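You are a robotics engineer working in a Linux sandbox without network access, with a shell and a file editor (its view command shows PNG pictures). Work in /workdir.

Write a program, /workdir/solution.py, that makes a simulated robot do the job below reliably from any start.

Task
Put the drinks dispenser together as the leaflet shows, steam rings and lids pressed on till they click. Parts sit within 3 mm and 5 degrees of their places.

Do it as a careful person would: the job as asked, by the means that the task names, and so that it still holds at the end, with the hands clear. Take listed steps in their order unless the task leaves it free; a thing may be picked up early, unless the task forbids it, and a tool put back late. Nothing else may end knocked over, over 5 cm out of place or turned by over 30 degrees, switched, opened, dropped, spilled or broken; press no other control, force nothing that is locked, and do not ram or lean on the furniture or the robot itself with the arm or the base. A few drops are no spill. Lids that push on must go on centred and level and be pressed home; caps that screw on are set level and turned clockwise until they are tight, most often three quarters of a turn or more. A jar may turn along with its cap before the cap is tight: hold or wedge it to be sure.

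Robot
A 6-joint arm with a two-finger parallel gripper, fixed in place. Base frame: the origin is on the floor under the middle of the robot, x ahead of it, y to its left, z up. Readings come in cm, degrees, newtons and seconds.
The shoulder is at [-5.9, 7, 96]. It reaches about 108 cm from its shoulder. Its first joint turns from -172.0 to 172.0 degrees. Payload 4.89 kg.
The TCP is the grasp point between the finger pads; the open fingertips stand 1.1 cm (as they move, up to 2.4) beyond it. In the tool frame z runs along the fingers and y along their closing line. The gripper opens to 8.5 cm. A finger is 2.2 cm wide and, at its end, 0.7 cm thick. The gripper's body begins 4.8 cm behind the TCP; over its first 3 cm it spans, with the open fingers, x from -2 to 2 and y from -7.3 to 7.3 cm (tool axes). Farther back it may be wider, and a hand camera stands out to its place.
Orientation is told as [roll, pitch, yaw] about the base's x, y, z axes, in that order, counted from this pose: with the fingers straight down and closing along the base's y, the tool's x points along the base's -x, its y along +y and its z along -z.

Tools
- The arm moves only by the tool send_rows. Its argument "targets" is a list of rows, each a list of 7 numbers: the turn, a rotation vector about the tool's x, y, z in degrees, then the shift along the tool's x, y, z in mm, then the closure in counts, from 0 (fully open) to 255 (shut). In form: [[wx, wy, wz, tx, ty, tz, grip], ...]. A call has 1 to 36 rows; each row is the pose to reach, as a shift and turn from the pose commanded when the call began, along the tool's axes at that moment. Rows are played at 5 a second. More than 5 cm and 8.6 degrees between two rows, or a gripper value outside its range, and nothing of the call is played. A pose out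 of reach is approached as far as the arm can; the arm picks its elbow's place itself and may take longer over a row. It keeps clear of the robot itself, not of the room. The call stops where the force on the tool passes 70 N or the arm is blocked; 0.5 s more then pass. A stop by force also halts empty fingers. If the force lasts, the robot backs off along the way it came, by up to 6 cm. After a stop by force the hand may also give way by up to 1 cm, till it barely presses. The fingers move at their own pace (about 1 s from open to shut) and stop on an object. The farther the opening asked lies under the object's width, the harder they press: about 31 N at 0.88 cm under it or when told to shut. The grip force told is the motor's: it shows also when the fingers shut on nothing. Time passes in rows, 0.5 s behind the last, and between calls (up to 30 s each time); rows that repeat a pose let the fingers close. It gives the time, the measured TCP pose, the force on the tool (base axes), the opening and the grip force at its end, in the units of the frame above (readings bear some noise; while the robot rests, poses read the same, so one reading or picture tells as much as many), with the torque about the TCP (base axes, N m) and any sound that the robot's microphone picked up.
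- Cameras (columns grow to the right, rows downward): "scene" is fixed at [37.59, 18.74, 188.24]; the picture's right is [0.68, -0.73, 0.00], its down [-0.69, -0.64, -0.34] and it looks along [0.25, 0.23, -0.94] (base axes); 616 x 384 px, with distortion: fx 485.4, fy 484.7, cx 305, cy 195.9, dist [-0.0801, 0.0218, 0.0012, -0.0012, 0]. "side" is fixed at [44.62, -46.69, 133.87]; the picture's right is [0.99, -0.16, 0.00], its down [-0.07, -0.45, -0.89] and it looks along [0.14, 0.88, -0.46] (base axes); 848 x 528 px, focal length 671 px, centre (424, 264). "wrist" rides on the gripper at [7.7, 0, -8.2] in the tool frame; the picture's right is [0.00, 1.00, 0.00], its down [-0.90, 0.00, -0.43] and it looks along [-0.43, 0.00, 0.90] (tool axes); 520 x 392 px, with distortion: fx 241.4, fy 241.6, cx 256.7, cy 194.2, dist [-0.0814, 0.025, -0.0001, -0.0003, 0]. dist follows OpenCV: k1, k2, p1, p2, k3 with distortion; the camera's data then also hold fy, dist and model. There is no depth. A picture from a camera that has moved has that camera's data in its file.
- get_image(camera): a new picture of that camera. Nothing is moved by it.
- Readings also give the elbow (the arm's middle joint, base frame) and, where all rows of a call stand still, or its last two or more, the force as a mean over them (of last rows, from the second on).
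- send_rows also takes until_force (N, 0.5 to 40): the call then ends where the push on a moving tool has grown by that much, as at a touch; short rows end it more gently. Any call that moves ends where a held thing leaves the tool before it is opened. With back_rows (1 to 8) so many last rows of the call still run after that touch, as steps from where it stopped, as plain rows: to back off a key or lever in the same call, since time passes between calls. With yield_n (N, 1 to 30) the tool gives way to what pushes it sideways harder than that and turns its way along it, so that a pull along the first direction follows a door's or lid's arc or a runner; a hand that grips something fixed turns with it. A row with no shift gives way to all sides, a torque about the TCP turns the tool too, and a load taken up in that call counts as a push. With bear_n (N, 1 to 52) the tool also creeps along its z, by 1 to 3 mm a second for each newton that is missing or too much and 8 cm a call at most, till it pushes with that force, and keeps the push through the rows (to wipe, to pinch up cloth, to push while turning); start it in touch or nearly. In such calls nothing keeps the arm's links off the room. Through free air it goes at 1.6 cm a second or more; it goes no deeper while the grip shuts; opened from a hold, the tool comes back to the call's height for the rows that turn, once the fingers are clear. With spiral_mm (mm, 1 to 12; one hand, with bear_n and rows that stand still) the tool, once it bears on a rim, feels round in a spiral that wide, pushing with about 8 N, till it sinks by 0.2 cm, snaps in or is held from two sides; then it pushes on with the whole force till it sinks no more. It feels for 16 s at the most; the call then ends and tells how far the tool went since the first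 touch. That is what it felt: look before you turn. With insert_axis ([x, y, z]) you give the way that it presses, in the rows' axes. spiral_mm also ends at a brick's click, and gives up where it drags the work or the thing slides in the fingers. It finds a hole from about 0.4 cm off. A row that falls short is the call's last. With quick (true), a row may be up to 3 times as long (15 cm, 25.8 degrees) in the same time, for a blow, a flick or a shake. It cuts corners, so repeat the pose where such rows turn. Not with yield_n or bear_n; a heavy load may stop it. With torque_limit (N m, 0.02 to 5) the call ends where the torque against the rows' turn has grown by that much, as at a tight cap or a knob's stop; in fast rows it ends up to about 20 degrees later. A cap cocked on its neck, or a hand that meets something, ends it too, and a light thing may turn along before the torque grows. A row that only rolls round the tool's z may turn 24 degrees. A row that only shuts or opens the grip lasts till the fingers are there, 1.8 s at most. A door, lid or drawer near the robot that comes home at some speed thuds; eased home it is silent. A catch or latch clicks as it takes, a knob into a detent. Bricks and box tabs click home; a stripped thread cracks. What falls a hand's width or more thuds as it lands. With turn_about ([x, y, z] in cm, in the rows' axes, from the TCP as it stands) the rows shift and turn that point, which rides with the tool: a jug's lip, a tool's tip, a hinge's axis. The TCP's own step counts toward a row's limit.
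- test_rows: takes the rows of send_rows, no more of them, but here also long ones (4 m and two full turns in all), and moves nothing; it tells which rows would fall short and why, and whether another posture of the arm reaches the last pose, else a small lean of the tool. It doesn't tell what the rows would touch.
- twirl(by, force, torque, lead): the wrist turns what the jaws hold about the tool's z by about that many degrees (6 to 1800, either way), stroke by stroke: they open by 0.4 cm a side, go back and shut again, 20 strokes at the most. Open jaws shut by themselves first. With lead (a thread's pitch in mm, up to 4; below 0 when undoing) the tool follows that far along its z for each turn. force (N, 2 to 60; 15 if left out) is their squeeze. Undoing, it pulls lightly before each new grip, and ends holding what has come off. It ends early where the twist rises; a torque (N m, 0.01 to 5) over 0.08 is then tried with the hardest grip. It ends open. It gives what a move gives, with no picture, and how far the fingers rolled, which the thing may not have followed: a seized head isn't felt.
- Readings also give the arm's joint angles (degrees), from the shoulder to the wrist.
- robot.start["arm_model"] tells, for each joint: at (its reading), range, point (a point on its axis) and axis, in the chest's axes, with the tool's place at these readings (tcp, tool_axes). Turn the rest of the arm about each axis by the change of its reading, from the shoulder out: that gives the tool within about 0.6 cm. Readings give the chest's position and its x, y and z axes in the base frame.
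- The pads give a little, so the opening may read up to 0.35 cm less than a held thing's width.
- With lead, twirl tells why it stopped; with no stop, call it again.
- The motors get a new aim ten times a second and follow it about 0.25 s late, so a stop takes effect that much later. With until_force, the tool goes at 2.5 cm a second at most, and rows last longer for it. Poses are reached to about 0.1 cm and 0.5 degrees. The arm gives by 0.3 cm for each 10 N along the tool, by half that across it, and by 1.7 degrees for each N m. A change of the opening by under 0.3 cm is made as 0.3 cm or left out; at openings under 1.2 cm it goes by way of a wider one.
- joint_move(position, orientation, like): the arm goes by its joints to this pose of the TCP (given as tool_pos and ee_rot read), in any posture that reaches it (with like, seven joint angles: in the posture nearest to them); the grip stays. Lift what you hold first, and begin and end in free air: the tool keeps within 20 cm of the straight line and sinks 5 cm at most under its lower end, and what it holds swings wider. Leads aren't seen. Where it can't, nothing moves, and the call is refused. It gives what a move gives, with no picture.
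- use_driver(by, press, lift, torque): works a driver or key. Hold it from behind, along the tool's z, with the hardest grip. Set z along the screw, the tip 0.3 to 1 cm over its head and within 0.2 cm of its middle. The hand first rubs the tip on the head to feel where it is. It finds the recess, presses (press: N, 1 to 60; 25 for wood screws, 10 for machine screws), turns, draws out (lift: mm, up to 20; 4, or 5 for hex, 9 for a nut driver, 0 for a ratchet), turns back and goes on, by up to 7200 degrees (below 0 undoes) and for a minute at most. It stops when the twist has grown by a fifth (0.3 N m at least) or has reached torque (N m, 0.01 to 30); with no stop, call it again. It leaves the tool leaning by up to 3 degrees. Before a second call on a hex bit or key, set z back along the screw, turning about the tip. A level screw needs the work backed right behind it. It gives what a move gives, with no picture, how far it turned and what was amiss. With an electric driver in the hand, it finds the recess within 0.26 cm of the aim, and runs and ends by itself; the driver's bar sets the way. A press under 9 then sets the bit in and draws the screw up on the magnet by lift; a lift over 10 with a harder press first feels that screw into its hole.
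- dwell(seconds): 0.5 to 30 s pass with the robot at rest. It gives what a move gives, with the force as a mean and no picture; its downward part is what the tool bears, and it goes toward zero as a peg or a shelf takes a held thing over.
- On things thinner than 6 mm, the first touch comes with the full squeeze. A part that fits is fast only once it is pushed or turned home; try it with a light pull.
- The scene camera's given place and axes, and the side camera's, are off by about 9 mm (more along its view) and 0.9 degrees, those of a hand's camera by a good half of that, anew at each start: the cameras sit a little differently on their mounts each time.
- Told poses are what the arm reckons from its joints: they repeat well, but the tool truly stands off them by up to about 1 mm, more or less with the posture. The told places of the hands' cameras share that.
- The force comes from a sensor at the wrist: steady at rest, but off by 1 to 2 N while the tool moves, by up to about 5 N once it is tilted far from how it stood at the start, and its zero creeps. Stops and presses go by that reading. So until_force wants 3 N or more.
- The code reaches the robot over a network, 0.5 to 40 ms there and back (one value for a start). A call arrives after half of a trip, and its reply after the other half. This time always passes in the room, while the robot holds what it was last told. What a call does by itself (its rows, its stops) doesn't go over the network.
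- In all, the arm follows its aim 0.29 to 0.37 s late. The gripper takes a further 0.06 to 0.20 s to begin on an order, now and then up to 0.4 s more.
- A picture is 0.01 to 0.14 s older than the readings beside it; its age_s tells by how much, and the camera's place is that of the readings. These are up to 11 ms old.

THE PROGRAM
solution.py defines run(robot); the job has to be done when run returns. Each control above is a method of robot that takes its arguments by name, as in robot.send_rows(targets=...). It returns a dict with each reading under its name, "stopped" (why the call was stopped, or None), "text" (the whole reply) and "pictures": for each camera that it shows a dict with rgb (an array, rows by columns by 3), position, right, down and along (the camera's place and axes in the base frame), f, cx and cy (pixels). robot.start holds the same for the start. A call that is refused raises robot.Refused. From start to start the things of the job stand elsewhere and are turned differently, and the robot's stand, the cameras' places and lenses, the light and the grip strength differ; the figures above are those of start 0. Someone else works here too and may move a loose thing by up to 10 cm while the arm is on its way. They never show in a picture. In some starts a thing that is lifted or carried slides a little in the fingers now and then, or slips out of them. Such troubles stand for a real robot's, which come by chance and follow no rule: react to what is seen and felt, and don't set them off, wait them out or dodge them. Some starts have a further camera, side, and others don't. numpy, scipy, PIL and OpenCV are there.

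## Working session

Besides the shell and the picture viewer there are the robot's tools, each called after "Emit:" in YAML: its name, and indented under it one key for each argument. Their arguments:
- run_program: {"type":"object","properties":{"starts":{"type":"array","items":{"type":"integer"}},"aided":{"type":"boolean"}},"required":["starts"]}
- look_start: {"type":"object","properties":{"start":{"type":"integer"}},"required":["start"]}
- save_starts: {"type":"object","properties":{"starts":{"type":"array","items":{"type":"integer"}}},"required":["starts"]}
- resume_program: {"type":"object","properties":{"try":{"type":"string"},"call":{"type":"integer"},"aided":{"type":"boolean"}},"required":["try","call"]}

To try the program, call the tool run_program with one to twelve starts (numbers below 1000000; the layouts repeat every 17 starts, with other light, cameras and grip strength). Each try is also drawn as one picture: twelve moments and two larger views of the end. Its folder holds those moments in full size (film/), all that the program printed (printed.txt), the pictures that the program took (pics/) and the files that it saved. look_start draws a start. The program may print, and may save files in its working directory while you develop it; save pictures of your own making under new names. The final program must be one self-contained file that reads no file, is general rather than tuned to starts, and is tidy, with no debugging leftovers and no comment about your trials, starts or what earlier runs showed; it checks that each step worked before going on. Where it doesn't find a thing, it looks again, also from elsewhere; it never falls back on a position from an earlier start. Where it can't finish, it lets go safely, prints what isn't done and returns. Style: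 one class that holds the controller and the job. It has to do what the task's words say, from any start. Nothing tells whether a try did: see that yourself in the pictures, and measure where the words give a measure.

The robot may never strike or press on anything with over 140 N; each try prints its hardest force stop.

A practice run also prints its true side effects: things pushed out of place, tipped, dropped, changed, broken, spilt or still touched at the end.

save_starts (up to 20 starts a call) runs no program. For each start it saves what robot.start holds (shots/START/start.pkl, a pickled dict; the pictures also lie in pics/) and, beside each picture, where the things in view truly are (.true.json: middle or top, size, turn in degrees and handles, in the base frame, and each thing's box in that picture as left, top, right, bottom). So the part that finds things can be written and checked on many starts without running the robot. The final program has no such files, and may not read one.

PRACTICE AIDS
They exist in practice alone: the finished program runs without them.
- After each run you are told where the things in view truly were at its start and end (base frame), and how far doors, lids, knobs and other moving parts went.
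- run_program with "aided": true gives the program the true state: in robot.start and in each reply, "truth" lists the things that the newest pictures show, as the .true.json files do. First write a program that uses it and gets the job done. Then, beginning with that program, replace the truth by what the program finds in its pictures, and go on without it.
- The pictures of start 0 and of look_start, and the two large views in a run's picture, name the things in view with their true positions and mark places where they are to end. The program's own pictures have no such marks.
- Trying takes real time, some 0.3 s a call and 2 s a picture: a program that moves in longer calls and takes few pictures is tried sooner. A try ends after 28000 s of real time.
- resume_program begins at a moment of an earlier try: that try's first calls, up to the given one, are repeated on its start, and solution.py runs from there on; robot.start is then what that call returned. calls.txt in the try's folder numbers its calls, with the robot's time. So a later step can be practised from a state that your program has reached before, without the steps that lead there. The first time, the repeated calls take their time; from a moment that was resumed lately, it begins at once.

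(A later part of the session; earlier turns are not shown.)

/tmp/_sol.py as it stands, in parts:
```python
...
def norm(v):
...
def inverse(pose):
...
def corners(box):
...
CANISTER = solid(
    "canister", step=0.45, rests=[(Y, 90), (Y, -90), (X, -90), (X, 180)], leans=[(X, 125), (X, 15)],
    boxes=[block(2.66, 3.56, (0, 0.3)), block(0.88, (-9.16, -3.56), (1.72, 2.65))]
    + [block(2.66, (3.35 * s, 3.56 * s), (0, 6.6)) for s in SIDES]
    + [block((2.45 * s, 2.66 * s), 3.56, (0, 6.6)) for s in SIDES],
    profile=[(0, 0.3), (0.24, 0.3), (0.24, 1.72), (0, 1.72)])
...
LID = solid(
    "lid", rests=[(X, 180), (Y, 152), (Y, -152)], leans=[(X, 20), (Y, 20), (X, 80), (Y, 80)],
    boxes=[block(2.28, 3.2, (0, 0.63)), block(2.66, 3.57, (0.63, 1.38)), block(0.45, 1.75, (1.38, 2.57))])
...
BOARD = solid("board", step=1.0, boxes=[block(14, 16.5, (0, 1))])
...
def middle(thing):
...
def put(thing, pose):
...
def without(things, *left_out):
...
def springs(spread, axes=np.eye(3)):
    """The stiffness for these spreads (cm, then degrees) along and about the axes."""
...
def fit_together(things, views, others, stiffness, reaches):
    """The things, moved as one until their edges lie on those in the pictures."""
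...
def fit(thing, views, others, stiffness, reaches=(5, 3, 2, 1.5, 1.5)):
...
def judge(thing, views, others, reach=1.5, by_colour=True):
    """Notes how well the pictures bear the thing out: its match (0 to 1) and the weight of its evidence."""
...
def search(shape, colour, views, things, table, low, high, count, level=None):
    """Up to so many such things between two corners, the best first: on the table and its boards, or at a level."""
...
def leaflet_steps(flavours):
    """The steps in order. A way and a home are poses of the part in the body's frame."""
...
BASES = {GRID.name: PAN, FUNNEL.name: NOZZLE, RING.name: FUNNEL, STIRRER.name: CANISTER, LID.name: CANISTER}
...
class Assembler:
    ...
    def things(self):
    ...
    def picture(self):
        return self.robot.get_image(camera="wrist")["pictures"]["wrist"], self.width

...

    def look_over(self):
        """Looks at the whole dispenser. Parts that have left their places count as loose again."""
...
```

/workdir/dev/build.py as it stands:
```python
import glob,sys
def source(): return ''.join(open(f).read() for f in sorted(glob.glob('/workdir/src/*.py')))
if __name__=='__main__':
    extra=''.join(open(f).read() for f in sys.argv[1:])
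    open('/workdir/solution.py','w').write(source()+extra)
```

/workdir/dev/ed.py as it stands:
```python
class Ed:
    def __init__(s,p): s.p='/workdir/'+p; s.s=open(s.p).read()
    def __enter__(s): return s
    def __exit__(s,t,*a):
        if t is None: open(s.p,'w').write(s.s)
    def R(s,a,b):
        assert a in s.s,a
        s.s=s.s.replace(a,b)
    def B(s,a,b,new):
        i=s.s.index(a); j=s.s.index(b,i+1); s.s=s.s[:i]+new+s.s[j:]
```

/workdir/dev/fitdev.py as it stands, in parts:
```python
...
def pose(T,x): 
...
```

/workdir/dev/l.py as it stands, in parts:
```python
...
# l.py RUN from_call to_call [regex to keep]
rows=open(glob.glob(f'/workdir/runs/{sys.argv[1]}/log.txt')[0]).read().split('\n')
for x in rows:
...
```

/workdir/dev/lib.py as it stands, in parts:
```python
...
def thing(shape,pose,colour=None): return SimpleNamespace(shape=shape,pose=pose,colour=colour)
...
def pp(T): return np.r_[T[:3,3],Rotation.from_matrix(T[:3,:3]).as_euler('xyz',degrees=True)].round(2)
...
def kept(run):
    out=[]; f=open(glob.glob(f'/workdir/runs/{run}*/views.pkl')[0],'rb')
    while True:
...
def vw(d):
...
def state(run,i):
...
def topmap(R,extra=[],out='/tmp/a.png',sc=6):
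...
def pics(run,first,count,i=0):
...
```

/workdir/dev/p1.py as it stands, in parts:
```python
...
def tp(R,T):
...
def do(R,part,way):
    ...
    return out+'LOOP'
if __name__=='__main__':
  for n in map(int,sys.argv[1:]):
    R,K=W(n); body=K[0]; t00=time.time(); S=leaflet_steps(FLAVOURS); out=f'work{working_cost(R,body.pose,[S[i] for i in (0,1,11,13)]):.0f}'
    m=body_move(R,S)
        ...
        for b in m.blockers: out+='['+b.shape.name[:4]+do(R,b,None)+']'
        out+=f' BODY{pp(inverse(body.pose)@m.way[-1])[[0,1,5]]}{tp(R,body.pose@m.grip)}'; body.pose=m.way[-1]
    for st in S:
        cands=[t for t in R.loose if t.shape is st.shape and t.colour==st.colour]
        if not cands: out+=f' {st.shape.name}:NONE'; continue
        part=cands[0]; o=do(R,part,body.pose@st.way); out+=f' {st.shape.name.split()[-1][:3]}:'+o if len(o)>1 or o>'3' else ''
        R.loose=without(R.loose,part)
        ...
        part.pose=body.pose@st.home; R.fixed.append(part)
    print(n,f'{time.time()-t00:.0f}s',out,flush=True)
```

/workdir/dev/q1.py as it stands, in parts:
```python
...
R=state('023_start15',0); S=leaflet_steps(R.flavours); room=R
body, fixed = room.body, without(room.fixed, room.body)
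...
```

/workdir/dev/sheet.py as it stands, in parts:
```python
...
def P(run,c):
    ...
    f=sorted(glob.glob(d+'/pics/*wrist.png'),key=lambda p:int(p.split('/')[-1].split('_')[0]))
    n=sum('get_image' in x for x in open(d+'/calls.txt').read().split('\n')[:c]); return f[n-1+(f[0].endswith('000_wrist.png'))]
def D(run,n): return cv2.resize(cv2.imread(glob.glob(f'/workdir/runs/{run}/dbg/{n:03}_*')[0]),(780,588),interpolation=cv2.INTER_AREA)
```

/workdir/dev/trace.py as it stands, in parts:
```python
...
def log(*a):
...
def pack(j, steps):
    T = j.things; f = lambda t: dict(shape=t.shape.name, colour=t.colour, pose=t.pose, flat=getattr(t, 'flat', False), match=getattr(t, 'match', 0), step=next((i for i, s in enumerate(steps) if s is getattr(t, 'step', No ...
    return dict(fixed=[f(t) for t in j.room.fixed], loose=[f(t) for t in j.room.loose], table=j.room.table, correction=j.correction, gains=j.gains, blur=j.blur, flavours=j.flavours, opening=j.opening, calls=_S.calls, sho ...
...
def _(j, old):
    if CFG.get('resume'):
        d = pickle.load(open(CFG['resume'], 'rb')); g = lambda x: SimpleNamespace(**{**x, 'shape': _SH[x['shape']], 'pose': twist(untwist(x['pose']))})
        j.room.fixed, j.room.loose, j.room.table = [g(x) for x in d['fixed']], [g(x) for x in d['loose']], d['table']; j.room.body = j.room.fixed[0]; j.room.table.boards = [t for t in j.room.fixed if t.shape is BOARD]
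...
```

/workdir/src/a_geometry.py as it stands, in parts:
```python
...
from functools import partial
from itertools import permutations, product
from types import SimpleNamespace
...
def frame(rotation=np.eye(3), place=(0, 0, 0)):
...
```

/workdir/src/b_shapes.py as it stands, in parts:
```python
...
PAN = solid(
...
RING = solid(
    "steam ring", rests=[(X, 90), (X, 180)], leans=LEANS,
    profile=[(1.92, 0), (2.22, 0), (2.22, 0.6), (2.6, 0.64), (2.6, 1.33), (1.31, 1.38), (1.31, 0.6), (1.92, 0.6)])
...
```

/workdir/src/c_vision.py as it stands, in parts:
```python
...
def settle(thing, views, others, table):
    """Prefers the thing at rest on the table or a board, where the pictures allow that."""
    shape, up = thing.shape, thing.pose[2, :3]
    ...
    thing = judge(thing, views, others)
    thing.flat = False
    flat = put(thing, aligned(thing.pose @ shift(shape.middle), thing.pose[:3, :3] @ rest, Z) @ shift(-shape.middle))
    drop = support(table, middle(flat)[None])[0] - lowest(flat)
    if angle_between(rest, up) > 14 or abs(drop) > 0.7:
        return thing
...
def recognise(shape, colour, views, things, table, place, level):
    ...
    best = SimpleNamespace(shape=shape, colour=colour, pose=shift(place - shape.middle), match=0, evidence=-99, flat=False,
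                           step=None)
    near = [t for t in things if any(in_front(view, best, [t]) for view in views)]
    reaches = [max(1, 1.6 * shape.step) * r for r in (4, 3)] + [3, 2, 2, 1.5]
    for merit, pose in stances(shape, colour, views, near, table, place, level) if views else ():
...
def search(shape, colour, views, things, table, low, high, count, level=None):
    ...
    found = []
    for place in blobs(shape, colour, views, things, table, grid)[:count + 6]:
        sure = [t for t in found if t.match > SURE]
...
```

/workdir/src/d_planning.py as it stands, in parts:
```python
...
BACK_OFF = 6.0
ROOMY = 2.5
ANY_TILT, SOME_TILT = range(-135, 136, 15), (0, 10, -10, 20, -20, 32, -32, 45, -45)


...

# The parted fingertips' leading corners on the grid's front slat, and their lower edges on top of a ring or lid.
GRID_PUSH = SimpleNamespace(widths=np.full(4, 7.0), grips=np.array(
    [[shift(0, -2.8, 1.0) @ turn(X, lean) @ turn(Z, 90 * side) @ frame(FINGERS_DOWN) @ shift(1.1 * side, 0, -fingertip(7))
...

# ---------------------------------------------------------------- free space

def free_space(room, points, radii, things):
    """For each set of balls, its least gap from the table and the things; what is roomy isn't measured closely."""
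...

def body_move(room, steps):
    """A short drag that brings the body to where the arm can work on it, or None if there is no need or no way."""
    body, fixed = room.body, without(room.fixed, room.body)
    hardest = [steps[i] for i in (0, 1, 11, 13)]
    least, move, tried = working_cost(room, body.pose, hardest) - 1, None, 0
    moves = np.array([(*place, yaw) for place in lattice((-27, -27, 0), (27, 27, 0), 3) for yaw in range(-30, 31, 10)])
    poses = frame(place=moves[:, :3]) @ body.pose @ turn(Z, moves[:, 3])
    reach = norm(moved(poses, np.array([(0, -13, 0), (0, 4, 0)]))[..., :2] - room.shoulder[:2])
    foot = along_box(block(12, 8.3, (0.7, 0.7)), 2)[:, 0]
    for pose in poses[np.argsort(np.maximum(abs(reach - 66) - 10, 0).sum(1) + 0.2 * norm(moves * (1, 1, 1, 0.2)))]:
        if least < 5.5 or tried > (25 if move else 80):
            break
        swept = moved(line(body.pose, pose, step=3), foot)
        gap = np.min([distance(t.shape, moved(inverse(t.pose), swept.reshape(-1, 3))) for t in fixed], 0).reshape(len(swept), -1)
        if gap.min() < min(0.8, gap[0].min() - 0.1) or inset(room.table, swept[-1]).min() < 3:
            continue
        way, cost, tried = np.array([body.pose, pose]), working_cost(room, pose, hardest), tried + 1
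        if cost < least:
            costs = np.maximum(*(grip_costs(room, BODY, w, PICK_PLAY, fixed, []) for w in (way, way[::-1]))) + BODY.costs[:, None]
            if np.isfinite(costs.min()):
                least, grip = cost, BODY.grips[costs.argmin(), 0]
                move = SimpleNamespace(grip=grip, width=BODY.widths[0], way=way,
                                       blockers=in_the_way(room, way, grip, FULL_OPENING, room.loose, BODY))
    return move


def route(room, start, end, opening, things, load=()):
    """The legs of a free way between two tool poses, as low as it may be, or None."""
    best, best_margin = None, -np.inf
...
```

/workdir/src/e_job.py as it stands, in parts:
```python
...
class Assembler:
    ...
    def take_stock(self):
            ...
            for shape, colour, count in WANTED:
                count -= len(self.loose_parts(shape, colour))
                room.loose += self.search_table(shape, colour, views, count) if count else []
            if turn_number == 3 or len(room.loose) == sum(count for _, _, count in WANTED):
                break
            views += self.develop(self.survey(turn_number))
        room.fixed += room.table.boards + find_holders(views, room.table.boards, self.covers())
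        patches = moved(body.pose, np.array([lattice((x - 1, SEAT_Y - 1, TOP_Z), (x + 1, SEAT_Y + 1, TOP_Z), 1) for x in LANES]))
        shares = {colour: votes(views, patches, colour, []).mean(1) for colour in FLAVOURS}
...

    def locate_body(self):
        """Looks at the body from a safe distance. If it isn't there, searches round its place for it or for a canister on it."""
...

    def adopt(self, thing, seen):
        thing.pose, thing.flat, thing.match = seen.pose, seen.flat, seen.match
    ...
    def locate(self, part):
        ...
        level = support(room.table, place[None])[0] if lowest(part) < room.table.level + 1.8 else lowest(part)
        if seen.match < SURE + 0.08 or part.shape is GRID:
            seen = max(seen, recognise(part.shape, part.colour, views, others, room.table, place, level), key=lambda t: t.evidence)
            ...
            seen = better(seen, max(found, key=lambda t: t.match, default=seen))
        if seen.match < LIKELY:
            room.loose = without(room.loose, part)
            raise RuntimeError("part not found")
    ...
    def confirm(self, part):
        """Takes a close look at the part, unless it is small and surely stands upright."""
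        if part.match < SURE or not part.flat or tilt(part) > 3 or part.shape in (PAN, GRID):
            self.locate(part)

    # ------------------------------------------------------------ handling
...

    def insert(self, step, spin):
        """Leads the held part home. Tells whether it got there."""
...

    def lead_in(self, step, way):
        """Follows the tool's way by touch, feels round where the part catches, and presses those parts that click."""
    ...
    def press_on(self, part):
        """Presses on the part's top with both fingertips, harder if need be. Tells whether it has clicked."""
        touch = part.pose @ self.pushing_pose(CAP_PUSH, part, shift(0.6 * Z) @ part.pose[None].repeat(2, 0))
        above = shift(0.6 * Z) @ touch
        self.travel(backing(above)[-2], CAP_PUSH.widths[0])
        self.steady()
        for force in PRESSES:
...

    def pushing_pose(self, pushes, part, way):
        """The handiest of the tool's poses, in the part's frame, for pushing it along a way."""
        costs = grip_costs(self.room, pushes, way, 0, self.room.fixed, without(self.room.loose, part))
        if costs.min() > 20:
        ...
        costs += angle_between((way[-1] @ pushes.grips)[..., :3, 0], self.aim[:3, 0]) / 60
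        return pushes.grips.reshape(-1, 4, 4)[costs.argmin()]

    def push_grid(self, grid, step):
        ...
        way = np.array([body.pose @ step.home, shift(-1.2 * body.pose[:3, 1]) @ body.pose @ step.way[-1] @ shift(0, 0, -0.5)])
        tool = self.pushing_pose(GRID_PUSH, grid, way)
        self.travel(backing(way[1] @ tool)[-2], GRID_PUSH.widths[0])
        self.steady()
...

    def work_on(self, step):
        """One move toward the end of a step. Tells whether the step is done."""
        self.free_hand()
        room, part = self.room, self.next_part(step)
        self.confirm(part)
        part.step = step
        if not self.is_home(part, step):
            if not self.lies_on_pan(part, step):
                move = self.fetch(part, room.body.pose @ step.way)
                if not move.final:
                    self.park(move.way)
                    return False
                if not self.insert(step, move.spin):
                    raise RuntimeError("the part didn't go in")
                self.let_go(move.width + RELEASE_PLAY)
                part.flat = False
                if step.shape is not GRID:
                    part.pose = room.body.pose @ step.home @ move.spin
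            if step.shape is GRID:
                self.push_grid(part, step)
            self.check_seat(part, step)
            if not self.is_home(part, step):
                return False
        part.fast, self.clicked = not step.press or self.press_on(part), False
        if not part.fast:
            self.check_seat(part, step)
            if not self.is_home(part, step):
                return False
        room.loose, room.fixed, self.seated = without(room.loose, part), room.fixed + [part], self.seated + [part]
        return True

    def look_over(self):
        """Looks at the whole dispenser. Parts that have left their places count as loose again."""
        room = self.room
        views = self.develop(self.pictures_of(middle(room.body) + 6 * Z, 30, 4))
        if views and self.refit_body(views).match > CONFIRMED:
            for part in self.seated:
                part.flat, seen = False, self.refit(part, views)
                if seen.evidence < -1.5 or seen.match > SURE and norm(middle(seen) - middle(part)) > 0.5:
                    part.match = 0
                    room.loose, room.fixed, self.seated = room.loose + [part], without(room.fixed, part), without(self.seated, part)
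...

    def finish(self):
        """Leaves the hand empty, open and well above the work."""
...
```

```bash
cd /workdir; grep -c "bear_n': 8" runs/02[23]_*/log.txt | tr '\n' ' '; echo; cd dev; cat > q3.py <<'EOF'
from lib import *
import re
for run in sys.argv[1:]:
    d=glob.glob(f'/workdir/runs/{run}')[0]; L=open(d+'/log.txt').read().split('\n')
    c=[int(re.search(r' c(\d+)',l)[1]) for l in L if 'look_over' in l]
    if not c: continue
    n=sum('get_image' in x for x in open(d+'/calls.txt').read().split('\n')[:c[0]])
    V=pics(run,n-4,4,19); R=state(run,19); S=leaflet_steps(R.flavours)
    lid=R.loose[0]; lid.pose=R.body.pose@S[19].home; lid.seated=True; R.fixed.append(lid)
    seated=[t for t in R.fixed if t.seated]; group=[R.body]+[t for t in seated if t.shape in (CANISTER,LID)]
    G=fit_together(group,V,[],springs((1,1,.03,.03,.03,3)),(8,6,4,3,2,1.5)); ch=G[0].pose@inverse(R.body.pose)
    for t in seated+[R.body]: t.pose=ch@t.pose
    out=[]
    for t in seated:
        o=[x for x in without(R.fixed,t) if x.shape is not BOARD]
        a=judge(put(t,t.pose),V,o,3); b=judge(fit(t,V,o,springs((1,1,.5,8,8,15)),(8,6,4,3,2,1.5,1.5)),V,o,3)
        out.append(f'{t.shape.name.split()[-1][:3]}{a.match:.2f}/{a.evidence:.0f}'.replace('0.','.')+(f'[{b.match:.2f}@{norm(middle(b)-middle(t)):.1f}]' if norm(middle(b)-middle(t))>.3 else ''))
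    print(run,*out)
EOF
python q3.py 022_start0 022_start1 022_start2 022_start5 022_start7 023_start3 023_start9 023_start10 023_start11 023_start12 023_start16 023_start6
```

```text
runs/022_start0/log.txt:0 runs/022_start1/log.txt:1 runs/022_start2/log.txt:1 runs/022_start3/log.txt:0 runs/022_start5/log.txt:2 runs/022_start7/log.txt:0 runs/023_start10/log.txt:0 runs/023_start11/log.txt:3 runs/023_start12/log.txt:2 runs/023_start13/log.txt:0 runs/023_start15/log.txt:0 runs/023_start16/log.txt:2 runs/023_start3/log.txt:1 runs/023_start4/log.txt:2 runs/023_start6/log.txt:0 runs/023_start8/log.txt:3 runs/023_start9/log.txt:5 
022_start0 pan.73/9 gri.81/19 noz.10/-0 noz.00/-0 noz.16/-0 fun.63/7 fun.51/5 fun.53/5 rin.78/10 rin.73/9 rin.68/9 can.62/10 can.61/10 can.75/13 sti.00/-0 sti.00/-0 sti.00/-0 lid.79/14 lid.75/13 lid.84/15
022_start1 pan.70/9 gri.79/18 noz.14/-0 noz.00/-0 noz.15/-0 fun.57/6 fun.54/5 fun.76/9 rin.68/8 rin.70/9 rin.79/11 can.55/8 can.63/10 can.67/11 sti.00/-0 sti.00/-0 sti.00/-0 lid.80/14 lid.78/14 lid.78/14
022_start2 pan.34/1 gri.75/11[0.79@0.3] noz.07/-1 noz.00/-0 noz.03/-0 fun.39/2 fun.47/3 fun.63/6 rin.74/8 rin.77/9 rin.72/8 can.45/5 can.59/8 can.73/11 sti.00/-0 sti.00/-0 sti.00/-0 lid.79/13 lid.75/13 lid.74/12
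022_start5 pan.55/3 gri.48/3 noz.03/-0[0.11@0.4] noz.00/-0 noz.04/-0 fun.52/4 fun.47/3 fun.54/4 rin.79/9 rin.69/7 rin.71/8 can.49/5 can.67/9 can.71/11 sti.00/-0 sti.00/-0 sti.00/-0 lid.82/15 lid.78/13 lid.79/14
022_start7 pan.68/8 gri.80/18 noz.14/-0 noz.00/-0 noz.11/-0 fun.63/7 fun.43/3 fun.67/7 rin.70/9 rin.67/8 rin.68/8 can.57/9 can.72/12 can.74/13 sti.00/-0 sti.00/-0 sti.00/-0 lid.84/15 lid.83/15 lid.82/15
023_start3 pan.74/10 gri.77/16 noz.10/-0 noz.11/-0 noz.06/-0 fun.68/7 fun.70/7 fun.42/3[0.64@0.3] rin.74/10 rin.76/10 rin.50/5[0.79@0.3] can.65/11 can.64/10 can.66/10 sti.00/-0 sti.00/-0 sti.00/-0 lid.82/15 lid.68/11 lid.77/13
023_start9 pan.77/9 gri.79/11 noz.12/-0 noz.11/-1 noz.09/-0 fun.62/6 fun.49/4 fun.48/4 rin.75/10 rin.70/9 rin.63/7 can.69/10 can.54/7 can.53/7 sti.00/-0 sti.00/-0 sti.00/-0 lid.77/13 lid.61/9 lid.66/11
023_start10 pan.74/8 gri.66/11 noz.00/-0 noz.09/-1[0.10@0.3] noz.00/-0 fun.61/6 fun.63/7 fun.71/8 rin.76/10 rin.75/9 rin.80/11 can.67/9 can.65/10 can.80/13 sti.00/-0 sti.00/-0 sti.00/-0 lid.83/14 lid.77/13 lid.77/13
023_start11 pan.63/6 gri.78/13 noz.16/-0 noz.00/-0 noz.18/-0 fun.46/4 fun.53/4 fun.51/4 rin.67/8 rin.71/9 rin.72/9 can.48/6 can.48/5 can.52/7 sti.00/-0 sti.00/-0 sti.00/-0 lid.73/13 lid.66/11 lid.64/10
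023_start12 pan.62/7 gri.72/14[0.77@0.4] noz.16/-0 noz.00/-0 noz.17/-0 fun.52/5 fun.62/6 fun.56/5 rin.69/9 rin.81/11 rin.73/10 can.48/6 can.49/6 can.59/9 sti.00/-0 sti.00/-0 sti.00/-0 lid.74/13 lid.70/11 lid.69/11
023_start16 pan.72/7 gri.75/13 noz.14/-1 noz.00/-0 noz.20/-0 fun.52/5 fun.60/5 fun.60/6 rin.62/7 rin.66/8 rin.69/8 can.48/6 can.65/9 can.68/11 sti.00/-0 sti.00/-0 sti.00/-0 lid.76/13 lid.78/13 lid.74/13
023_start6 pan.68/8 gri.84/13 noz.09/-0 noz.10/-0 noz.07/-0 fun.71/7 fun.59/6 fun.78/8 rin.82/11 rin.81/10 rin.76/9 can.63/8 can.63/9 can.68/11 sti.00/-0 sti.00/-0 sti.00/-0 lid.84/15 lid.65/11 lid.75/13
```

```bash
cd /workdir/dev; cat > q4.py <<'EOF'
from lib import *
from collections import defaultdict
N=defaultdict(list); Pz=defaultdict(list)
for run in sys.argv[1:]:
    R=state(run,0); S=leaflet_steps(R.flavours); acc=defaultdict(list)
    for d in kept(run+'/'):
        if d.tag!='refit': continue
        body=d.room[0]; t=d.things[0]
        if norm(middle(t)-middle(body))>22 or middle(t)[2]<84: continue
        V=vw(d); room=[x for x in d.room if x.shape is not BOARD and norm(middle(x)-middle(body))<25]
        for i,s in enumerate(S):
            h=thing(s.shape,body.pose@s.home,s.colour); here=[x for x in room if x.shape is s.shape and norm(middle(x)-middle(h))<1]
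            b=BASES.get(s.shape.name); hasbase=b is None or any(x.shape is b and norm((inverse(body.pose)@x.pose)[:2,3]-s.home[:2,3])<1 for x in room)
            isbase=any(BASES.get(x.shape.name) is s.shape and norm((inverse(body.pose)@x.pose)[:2,3]-s.home[:2,3])<1 for x in room)
            if not hasbase or isbase: continue
            j=judge(put(here[0],here[0].pose) if here else h,V,without(room,*here),3); n=(j.evidence/(j.match-.25))**2
            if n>25: acc[(s.shape.name,i,bool(here))].append((j.match*(n+10),n))
    for (nm,i,here),L in acc.items():
        a=np.array(L).sum(0); (Pz if here else N)[nm].append(a[0]/(a[1]+10))
for k in Pz: print(k,'absent',np.quantile(N[k],[0,.5,.9,1]) if N[k] else '', 'present',np.quantile(Pz[k],[0,.1,.5,1]))
EOF
sed -i "s#runs/{run}\*/views.pkl#runs/{run.rstrip(chr(47))}{'' if run[-1]==chr(47) else '*'}/views.pkl#" lib.py; sed -i "s#glob.glob(f'/workdir/runs/{run.rstrip(chr(47))}{'' if run\[-1\]==chr(47) else '\*'}/views.pkl')#glob.glob('/workdir/runs/'+run+('' if run[-1]=='/' else '*')+'/views.pkl')#" lib.py; grep -n views.pkl lib.py; python q4.py 022_start0 022_start1 022_start2 022_start5 022_start7 023_start3 023_start9 023_start10 023_start11 023_start12 023_start16
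```

```text
30:    out=[]; f=open(glob.glob('/workdir/runs/'+run+('' if run[-1]=='/' else '*')+'/views.pkl')[0],'rb')Traceback (most recent call last):
  File "/workdir/dev/q4.py", line 6, in <module>
    for d in kept(run+'/'):
             ~~~~^^^^^^^^^
  File "/workdir/dev/lib.py", line 30, in kept
    out=[]; f=open(glob.glob('/workdir/runs/'+run+('' if run[-1]=='/' else '*')+'/views.pkl')[0],'rb')
                   ~~~~~~~~~~~~~~~~~~~~~~~~~~~~~~~~~~~~~~~~~~~~~~~~~~~~~~~~~~~~~~~~~~~~~~~~~~^^^
IndexError: list index out of range
```

```bash
cd /workdir/dev; sed -i "s#glob.glob('/workdir/runs/'+run+('' if run\[-1\]=='/' else '\*')+'/views.pkl')#glob.glob('/workdir/runs/'+run+'/views.pkl')#" lib.py; sed -i "s#kept(run+'/')#kept(run)#" q4.py; ls ../runs/022_start0; python q4.py 023_start3 023_start9 023_start10 023_start11 023_start12 023_start16 023_start6 023_start13
```

```text
calls.txt
dbg
film
film.png
log.txt
pics
printed.txt
solution.py
state0.pkl
state1.pkl
state10.pkl
state11.pkl
state12.pkl
state13.pkl
state14.pkl
state15.pkl
state16.pkl
state17.pkl
state18.pkl
state19.pkl
state2.pkl
state3.pkl
state4.pkl
state5.pkl
state6.pkl
state7.pkl
state8.pkl
state9.pkl
drip pan absent  present [0.51 0.52 0.59 0.68]
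nozzle absent [0.03 0.08 0.11 0.12] present [0.25 0.45 0.7  0.86]
drip grid absent [0.33 0.47 0.57 0.64] present [0.56 0.56 0.73 0.8 ]
funnel absent [0.05 0.13 0.21 0.29] present [0.57 0.63 0.73 0.83]
steam ring absent [0.11 0.14 0.17 0.2 ] present [0.53 0.62 0.67 0.78]
canister absent [0.04 0.07 0.12 0.16] present [0.54 0.57 0.67 0.78]
stirrer absent [0.   0.03 0.07 0.1 ] present [0.37 0.4  0.6  0.74]
lid absent [0.19 0.27 0.35 0.47] present [0.47 0.59 0.7  0.79]
```

```bash
cd /workdir/dev; cat > x2.py <<'EOF'
from ed import Ed
with Ed('src/b_shapes.py') as e:
    e.R('''"steam ring", rests=[(X, 90), (X, 180)], leans=LEANS,''','''"steam ring", rests=[(X, 90), (X, 180)], leans=LEANS, alike=[shift(0, 0, 1.97) @ turn(X, 180)],''')
with Ed('src/c_vision.py') as e:
    e.R('''    thing.flat = False
    flat = put(''','''    thing.flat = False
    if max(table.level - lowest(thing), overlap(thing, table.boards)) > 0.3:
        thing.evidence = min(thing.evidence, 0.6 * thing.evidence)
    flat = put(''')
    e.R('''"""Prefers the thing at rest on the table or a board, where the pictures allow that."""''','''"""Prefers the thing at rest on the table or a board, where the pictures allow that, and doubts it sunk into them."""''')
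    e.R('''    reaches = [max(1, 1.6 * shape.step) * r for r in (4, 3)] + [3, 2, 2, 1.5]''','''    reaches = [20, 16, 12] * (shape is LEAFLET) + [max(1, 1.6 * shape.step) * r for r in (4, 3)] + [3, 2, 2, 1.5]''')
    e.R('[:count + 6]','[:count + 10]')
with Ed('src/d_planning.py') as e:
    e.B('# The parted fingertips','''

# ---------------------------------------------------------------- free space''','''
def top_pushes(shape, *kinds):
    """Tool poses with the parted fingertips' lower edges on top of a ring or lid. A kind is an opening and a heading."""
    pushes = [(opening, shift(0, 0, 1.37) @ shape.spins @ turn(Z, yaw) @ turn(Y, lean) @ frame(FINGERS_DOWN)
               @ shift(1.1 * np.sign(lean), 0, -fingertip(opening))) for opening, yaw in kinds for lean in SOME_TILT]
    widths, grips = map(np.array, zip(*pushes))
    return SimpleNamespace(widths=widths, grips=grips)


RING.pushes = top_pushes(RING, (3.8, 0))
LID.pushes = top_pushes(LID, (3.4, 90), (5.4, 0))

# The parted fingertips' leading corners on the grid's front slat.
GRID.pushes = SimpleNamespace(widths=np.full(4, 7.0), grips=np.array(
    [[shift(0, -2.8, 1.0) @ turn(X, lean) @ turn(Z, 90 * side) @ frame(FINGERS_DOWN) @ shift(1.1 * side, 0, -fingertip(7))
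      for side in SIDES] for lean in (12, 20, 30, 40)]))
''')
    e.B('def body_move(','def route(','''def body_move(room, steps):
    """A drag that brings the body to where the arm can work on it, a short one if that will do.

    Gives None if there is no need or no way.
    """
    body, fixed = room.body, without(room.fixed, room.body)
    hardest = [steps[i] for i in (0, 1, 11, 13)]
    least, move = working_cost(room, body.pose, hardest) - 1, None
    for span, yaws in ((3, range(-24, 25, 8)), (27, range(-135, 136, 15))):
        moves = np.array([(*place, yaw) for place in lattice((-span, -span, 0), (span, span, 0), 3) for yaw in yaws])
        poses = frame(place=moves[:, :3]) @ body.pose @ turn(Z, moves[:, 3])
        reach = norm(moved(poses, np.array([(0, -13, 0), (0, 4, 0)]))[..., :2] - room.shoulder[:2])
        order = np.argsort(np.maximum(abs(reach - 66) - 10, 0).sum(1) + 0.2 * norm(moves * (1, 1, 1, 0.2)))
        for pose in islice(filter(partial(can_slide, room), poses[order]), 60):
            if least < WORKABLE:
                return move
            way, cost = np.array([body.pose, pose]), working_cost(room, pose, hardest)
            if cost < least:
                costs = np.maximum(*(grip_costs(room, BODY, w, PICK_PLAY, fixed, []) for w in (way, way[::-1])))
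                costs += BODY.costs[:, None] + awkwardness(room, line(*way)[:, None, None] @ BODY.grips).max(0)
                if np.isfinite(costs.min()):
                    least, grip = cost, BODY.grips[costs.argmin(), 0]
                    move = SimpleNamespace(grip=grip, width=BODY.widths[0], way=way,
                                           blockers=in_the_way(room, way, grip, FULL_OPENING, room.loose, BODY))
    return move


''')
    e.R('def body_move(','''def can_slide(room, pose):
    """Whether the body can slide to this pose past all fixed things, and stays well on the table."""
    swept = moved(line(room.body.pose, pose, step=2), along_box(block(12, 8.3, (0.7, 0.7)), 1)[:, 0])
    if inset(room.table, swept[-1]).min() < 3:
        return False
    gap = np.min([distance(thing.shape, moved(inverse(thing.pose), swept.reshape(-1, 3))).reshape(len(swept), -1).min(1)
                  for thing in without(room.fixed, room.body)] + [np.full(len(swept), ROOMY)], 0)
    return gap.min() > min(0.6, gap[0] - 0.1)


def body_move(''')
    e.R('ROOMY = 2.5\n','ROOMY = 2.5\nWORKABLE = 5.5\n')
with Ed('src/a_geometry.py') as e:
    e.R('import permutations, product','import islice, permutations, product')
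with Ed('src/e_job.py') as e:
    e.R('''                count -= len(self.loose_parts(shape, colour))
                room.loose += self.search_table(shape, colour, views, count) if count else []
            if turn_number == 3 or len(room.loose) == sum(count for _, _, count in WANTED):
                break
''','''                count -= len(self.loose_parts(shape, colour))
                room.loose += self.search_table(shape, colour, views, count) if count else []
            sure = [part for part in room.loose if part.match > CONFIRMED]
            if turn_number == 3 or len(sure) == sum(count for _, _, count in WANTED):
                break
            room.loose = sure
''')
    e.R('''        if seen.match < SURE + 0.08 or part.shape is GRID:''','''        if seen.match < SURE + 0.08 or part.shape in (GRID, RING):''')
    e.R('''        if seen.match < LIKELY:
            room.loose = without(room.loose, part)''','''        if seen.match < CONFIRMED - 0.06:
            room.loose = without(room.loose, part)''')
    e.R('''        """Takes a close look at the part, unless it is small and surely stands upright."""
        if part.match < SURE or not part.flat or tilt(part) > 3 or part.shape in (PAN, GRID):
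            self.locate(part)
''','''        """Takes a close look at the part, unless it is small and surely stands upright, and another if it has moved."""
        if part.match < SURE or not part.flat or tilt(part) > 3 or part.shape in (PAN, GRID):
            place = middle(part)
            self.locate(part)
            if norm(middle(part) - place) > 3:
                self.locate(part)
''')
    e.B('    def insert(','    def lead_in(','''    def insert(self, step, move):
        """Leads the held part home, unless it has slid too far in the fingers for that. Tells whether it got there."""
        part, body = self.held, self.room.body
        self.travel(body.pose @ step.way[0] @ move.spin @ inverse(part.in_hand))
        for _ in range(3):
            views = self.sight_hold()
            way = body.pose @ self.seat_offset(step, views) @ step.way @ move.spin @ inverse(part.in_hand)
            slid = norm(middle(put(part, move.grip @ part.in_hand)) - part.shape.middle)
            if not self.can_follow(way) or step.press and slid > 0.3:
                break
            if self.lead_in(step, way):
                return True
            self.slide(shift(max(way[1, 2, 3] - self.aim[2, 3], 0) * Z) @ self.aim, step=0.6)
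            self.feel(way[0])
        return False

    def base_of(self, step):
        """The seated part that takes the part of this step, if any."""
        return next((part for part in self.seated if part.shape is BASES.get(step.shape.name)
                     and norm(part.step.home[:2, 3] - step.home[:2, 3]) < 1), None)

    def seat_offset(self, step, views):
        """How the seated part that takes this one has used its play, in the body's frame."""
        base = self.base_of(step)
        if base is None:
            return np.eye(4)
        others = self.covers(base)
        seen = fit(base, views, others, springs((0.08, 0.08, 0.02, 0.1, 0.1, 1)), (4, 3, 2, 1.5, 1.5))
        if judge(seen, views, others).match > LIKELY:
            base.pose = seen.pose
        off = inverse(self.room.body.pose) @ base.pose
        return shift(*off[:2, 3], 0) @ turn(Z, 0 if base.shape.round else heading(off)) @ shift(*-step.home[:2, 3], 0)

''')
    e.R('self.insert(step, move.spin)','self.insert(step, move)')
    e.R('''        touch = part.pose @ self.pushing_pose(CAP_PUSH, part, shift(0.6 * Z) @ part.pose[None].repeat(2, 0))
        above = shift(0.6 * Z) @ touch
        self.travel(backing(above)[-2], CAP_PUSH.widths[0])
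''','''        tool, opening = self.pushing_pose(part, shift(0.6 * Z) @ part.pose[None].repeat(2, 0))
        touch, above = part.pose @ tool, shift(0.6 * Z) @ part.pose @ tool
        self.travel(backing(above)[-2], opening)
''')
    e.R('''    def pushing_pose(self, pushes, part, way):
        """The handiest of the tool's poses, in the part's frame, for pushing it along a way."""
''','''    def pushing_pose(self, part, way):
        """The handiest tool pose, in the part's frame, and the opening for pushing it along a way."""
        pushes = part.shape.pushes
''')
    e.R('''        return pushes.grips.reshape(-1, 4, 4)[costs.argmin()]
''','''        kind, spin = np.unravel_index(costs.argmin(), costs.shape)
        return pushes.grips[kind, spin], pushes.widths[kind]
''')
    e.R('''        tool = self.pushing_pose(GRID_PUSH, grid, way)
        self.travel(backing(way[1] @ tool)[-2], GRID_PUSH.widths[0])''','''        tool, opening = self.pushing_pose(grid, way)
        self.travel(backing(way[1] @ tool)[-2], opening)''')
    e.B('    def work_on(','    def finish(','''    def work_on(self, step):
        """One move toward the end of a step."""
        self.free_hand()
        room, part = self.room, self.next_part(step)
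        self.confirm(part)
        part.step = step
        if not self.is_home(part, step):
            part.clicked = False
            if not self.lies_on_pan(part, step):
                move = self.fetch(part, room.body.pose @ step.way)
                if not move.final:
                    return self.park(move.way)
                if not self.insert(step, move):
                    raise RuntimeError("the part didn't go in")
                self.let_go(move.width + RELEASE_PLAY)
                part.flat = False
                if step.shape is not GRID:
                    part.pose = room.body.pose @ step.home @ move.spin
            if step.shape is GRID:
                self.push_grid(part, step)
            self.check_seat(part, step)
        if step.press and self.is_home(part, step):
            part.clicked |= self.press_on(part)
            self.clicked = False
            if not part.clicked:
                self.locate(part)
        if self.is_home(part, step):
            room.loose, room.fixed, self.seated = without(room.loose, part), room.fixed + [part], self.seated + [part]

    def look_over(self):
        """Looks at the whole dispenser, from the top down. Parts that have left their places count as loose again."""
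        room, views = self.room, self.locate_body(4 if self.seated else 2)
        for part in self.seated[::-1] if views else ():
            if not any(self.base_of(other.step) is part for other in self.seated):
                part.flat = False
                here, there = (judge(t, views, self.covers(part), 3) for t in (put(part, part.pose), self.refit(part, views)))
                if here.evidence < -0.6 or there.match > max(SURE, here.match + 0.15) and norm(middle(there) - middle(here)) > 0.5:
                    part.match = 0
                    room.loose, room.fixed, self.seated = room.loose + [part], without(room.fixed, part), without(self.seated, part)

    def open_steps(self, steps):
        return [step for step in steps if not any(part.step is step for part in self.seated)]

    def advance(self, steps):
        """Works on the first open step, or looks the work over if there is none. Tells whether all is done."""
        if self.open_steps(steps):
            self.work_on(self.open_steps(steps)[0])
            return False
        self.look_over()
        return not self.open_steps(steps)

    def persist(self, work, tries):
        """Repeats the work until it is done, or until so many tries have seated no further part."""
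        most, left = len(self.seated), tries
        while left:
            try:
                if work():
                    return
            except (RuntimeError, self.robot.Refused):
                for remedy in [self.locate_body] * bool(self.held) + [self.free_hand, self.look_over]:
                    with suppress(RuntimeError, self.robot.Refused):
                        remedy()
            except LookupError:
                return
            most, left = max(most, len(self.seated)), tries if len(self.seated) > most else left - 1

    def assemble(self):
        """Does the job. Gives the names of what isn't done."""
        if not self.take_stock():
            return ["everything, as the dispenser's body wasn't found"]
        steps = leaflet_steps(self.flavours)
        self.persist(partial(self.bring_body_in_reach, steps), 5)
        self.persist(partial(self.advance, steps), 16)
        return ([f"{step.colour} {step.shape.name}" for step in self.open_steps(steps)]
                + [f"the click of a {part.shape.name}" for part in self.seated if part.step.press and not part.clicked])

''')
    e.B('    def locate_body(','    def adopt(','''    def locate_body(self, count=2):
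        """Looks at the body from a safe distance. If it isn't there, searches round its place for it or for a canister on it.

        Gives the views in which it was found.
        """
        body, place, views = self.room.body, middle(self.room.body), []
        for away, more in ((32, count), (42, 5)):
            views += self.develop(self.pictures_of(place + 5 * Z, away, more))
            if views and self.refit_body(views).match > CONFIRMED:
                return views
        if not views:
            return views
        found = [find_body(views, place + (-30, -30, 5), place + (30, 30, 10))]
        found += [put(seen, seen.pose @ inverse(part.step.home)) for part in self.seated if part.shape is CANISTER
                  for seen in search(CANISTER, part.colour, views, [], self.room.table, place[:2] - 30, place[:2] + 30, 1, lowest(part))]
        best = max(filter(None, found), key=lambda thing: thing.match, default=None)
        if best and best.match > CONFIRMED:
            self.place_body(shift(*best.pose[:2, 3], body.pose[2, 3]) @ turn(Z, heading(best.pose)))
        return views if self.refit_body(views).match > CONFIRMED else []

''')
with Ed('src/c_vision.py') as e:
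    e.R('''                           step=None)''','''                           step=None, clicked=False)''')
with Ed('dev/trace.py') as e:
    e.R("seated=any(t is s for s in j.seated), fast=True)","seated=any(t is s for s in j.seated), clicked=any(t is s for s in j.seated))")
    e.R("g = lambda x: SimpleNamespace(**{**x, 'shape'","g = lambda x: SimpleNamespace(**{'clicked': x['seated'], **x, 'shape'")
with Ed('dev/p1.py') as e:
    e.R('GRID_PUSH','GRID.pushes')
EOF
python x2.py; cat > q1.py <<'EOF'
from lib import *
for run in sys.argv[1:]:
    R=state(run,0); S=leaflet_steps(R.flavours); t=time.time(); m=body_move(R,S); H=[S[i] for i in (0,1,11,13)]
    print(run,round(working_cost(R,R.body.pose,H),1),m and (pp(inverse(R.body.pose)@m.way[-1])[[0,1,5]],round(working_cost(R,m.way[-1],H),1),[b.shape.name for b in m.blockers],np.degrees(posture(m.way@m.grip,R.shoulder)[:,5])),round(time.time()-t))
    if m: topmap(R,[put(R.body,m.way[-1])])
EOF
python q1.py 022_start5 023_start15
```

```text
022_start5 4.2 None 1
023_start15 inf (array([   3.91,   12.11, -105.  ]), np.float64(4.3), ['lid'], array([-29.64,  80.41])) 2
```

```bash
cd /workdir/dev; cat > q5.py <<'EOF'
from lib import *
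src=open('p1.py').read(); exec(src[src.index('def tp('):src.index("if __name__")])
for run in sys.argv[1:]:
    R=state(run,0); body=R.body; t00=time.time(); S=leaflet_steps(R.flavours); out=f'work{working_cost(R,body.pose,[S[i] for i in (0,1,11,13)]):.0f}'
    m=body_move(R,S)
    if m:
        for b in m.blockers: out+='['+b.shape.name[:4]+do(R,b,None)+']'
        out+=f' BODY{pp(inverse(body.pose)@m.way[-1])[[0,1,5]]}{tp(R,body.pose@m.grip)}'; old=put(body,body.pose); body.pose=m.way[-1]; topmap(R,[old])
    for st in S:
        cands=[t for t in R.loose if t.shape is st.shape and t.colour==st.colour]
        if not cands: out+=f' {st.shape.name}:NONE'; continue
        part=cands[0]; o=do(R,part,body.pose@st.way); out+=f' {st.shape.name.split()[-1][:3]}:'+o if len(o)>1 or o>'3' else ''
        R.loose=without(R.loose,part)
        if st.shape is GRID: out+=f'push{grip_costs(R,GRID.pushes,body.pose@st.home@frame(place=[(0,0,0),(0,-3,0)]),0,R.fixed,R.loose).min():.0f}'
        part.pose=body.pose@st.home
        if st.press: c=grip_costs(R,st.shape.pushes,shift(.6*Z)@part.pose[None].repeat(2,0),0,R.fixed,R.loose); out+=f' p{c.min():.0f}w{st.shape.pushes.widths[c.min(1).argmin()]}'
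        R.fixed.append(part)
    print(run,f'{time.time()-t00:.0f}s',out,flush=True)
EOF
python q5.py 023_start4 023_start15
```

```text
023_start4 40s work4 gri:17(l0>l0)P67;[stir0P82;]7(l52>l52)push1 noz:19(l46s79>l44)P79;5 noz:14(l29>l29)P79;5 p0w3.8 p0w3.8 p0w3.8 can:5 sti:15(l10>l15)P78;6 p1w5.4 p0w3.4 p0w3.4
023_start15 21s workinf[lid1P75;] BODY[   3.91   12.11 -105.  ]l10 pan:[funn0P84;]3 gri:17(l0>l0)P69;[nozz1P87;]8(l52>l52)push1 p0w3.8 p0w3.8 p0w3.8 p0w3.4 p0w3.4 p0w5.4
```

View /tmp/a.png

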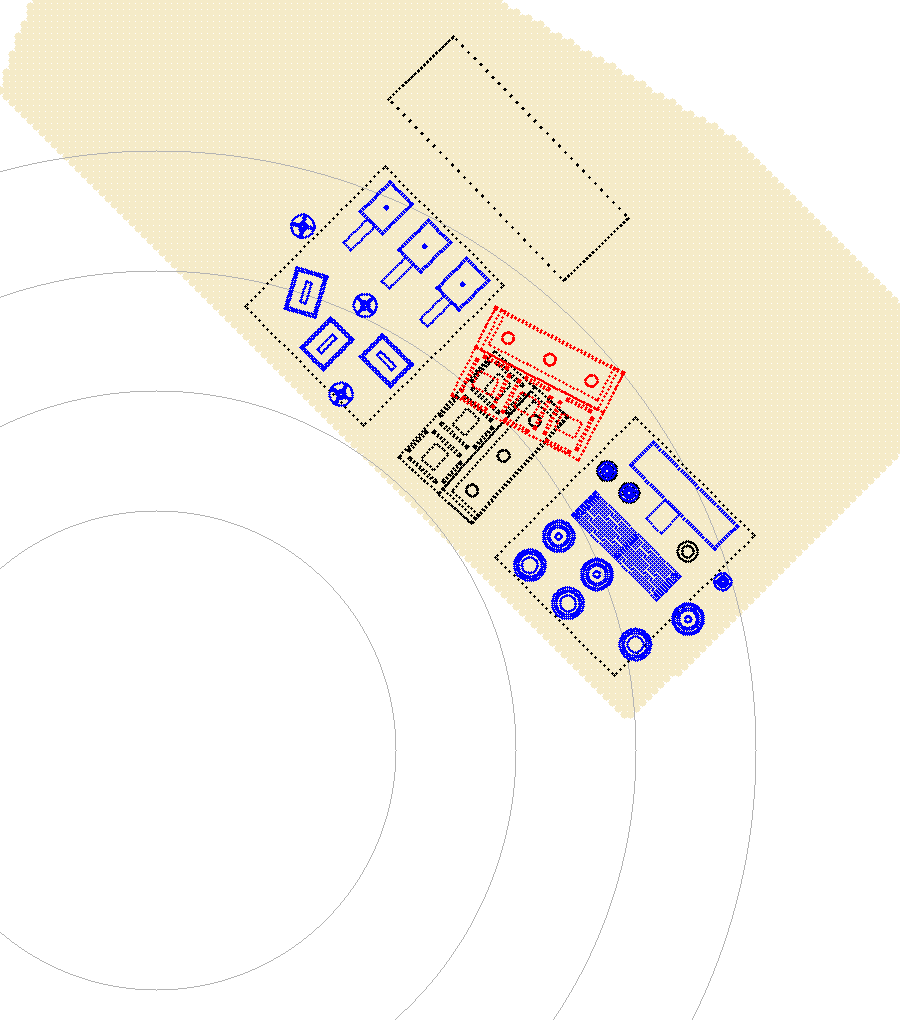

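```bash
cd /workdir/dev; cat > x2.py <<'EOF'
from ed import Ed
with Ed('src/d_planning.py') as e:
    e.R('''        order = np.argsort(np.maximum(abs(reach - 66) - 10, 0).sum(1) + 0.2 * norm(moves * (1, 1, 1, 0.2)))
''','''        brink = np.maximum(8 - inset(room.table, moved(poses, corners(BODY.bounds))).min(1), 0)
        order = np.argsort(np.maximum(abs(reach - 66) - 10, 0).sum(1) + 2 * brink + 0.2 * norm(moves * (1, 1, 1, 0.2)))
''')
EOF
python x2.py; python q5.py 023_start15 022_start2 023_start3 023_start6 023_start9; cd ..; python dev/build.py dev/trace.py
```

```text
023_start15 20s workinf[lid1P75;] BODY[ 2.61  8.07 90.  ]l10 gri:17(l0>l0)P71;8(l52>l52)push1 p0w3.8 p0w3.8 p0w3.8 p1w5.4 p0w3.4 p0w3.4
022_start2 23s work4 pan:[nozz0P62;]3 gri:17(l0>l0)P77;7(l52>l52)push2 p0w3.8 p0w3.8 p1w3.8 can:7(l15>l15)P69;2 p0w3.4 p0w5.4 p1w5.4
023_start3 24s work4 gri:16(l0>l0)P61;[cani0P71;]7(l52>l52)push1 p0w3.8 p0w3.8 p0w3.8 p0w3.4 p0w3.4 p0w3.4
023_start6 31s work5 gri:38(l0>l0)P65;[stir1P77;]8(l52>l52)push1 noz:19(l45>l59)P75;5 p0w3.8 p0w3.8 p0w3.8 p0w3.4 p0w3.4 p0w3.4
023_start9 28s work5 gri:17(l0>l0)P63;[stir0P75;]8(l52>l52)push1 noz:16(l20>l14)P74;5 p0w3.8 p0w3.8 p0w3.8 p0w3.4 p0w3.4 p0w3.4
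```

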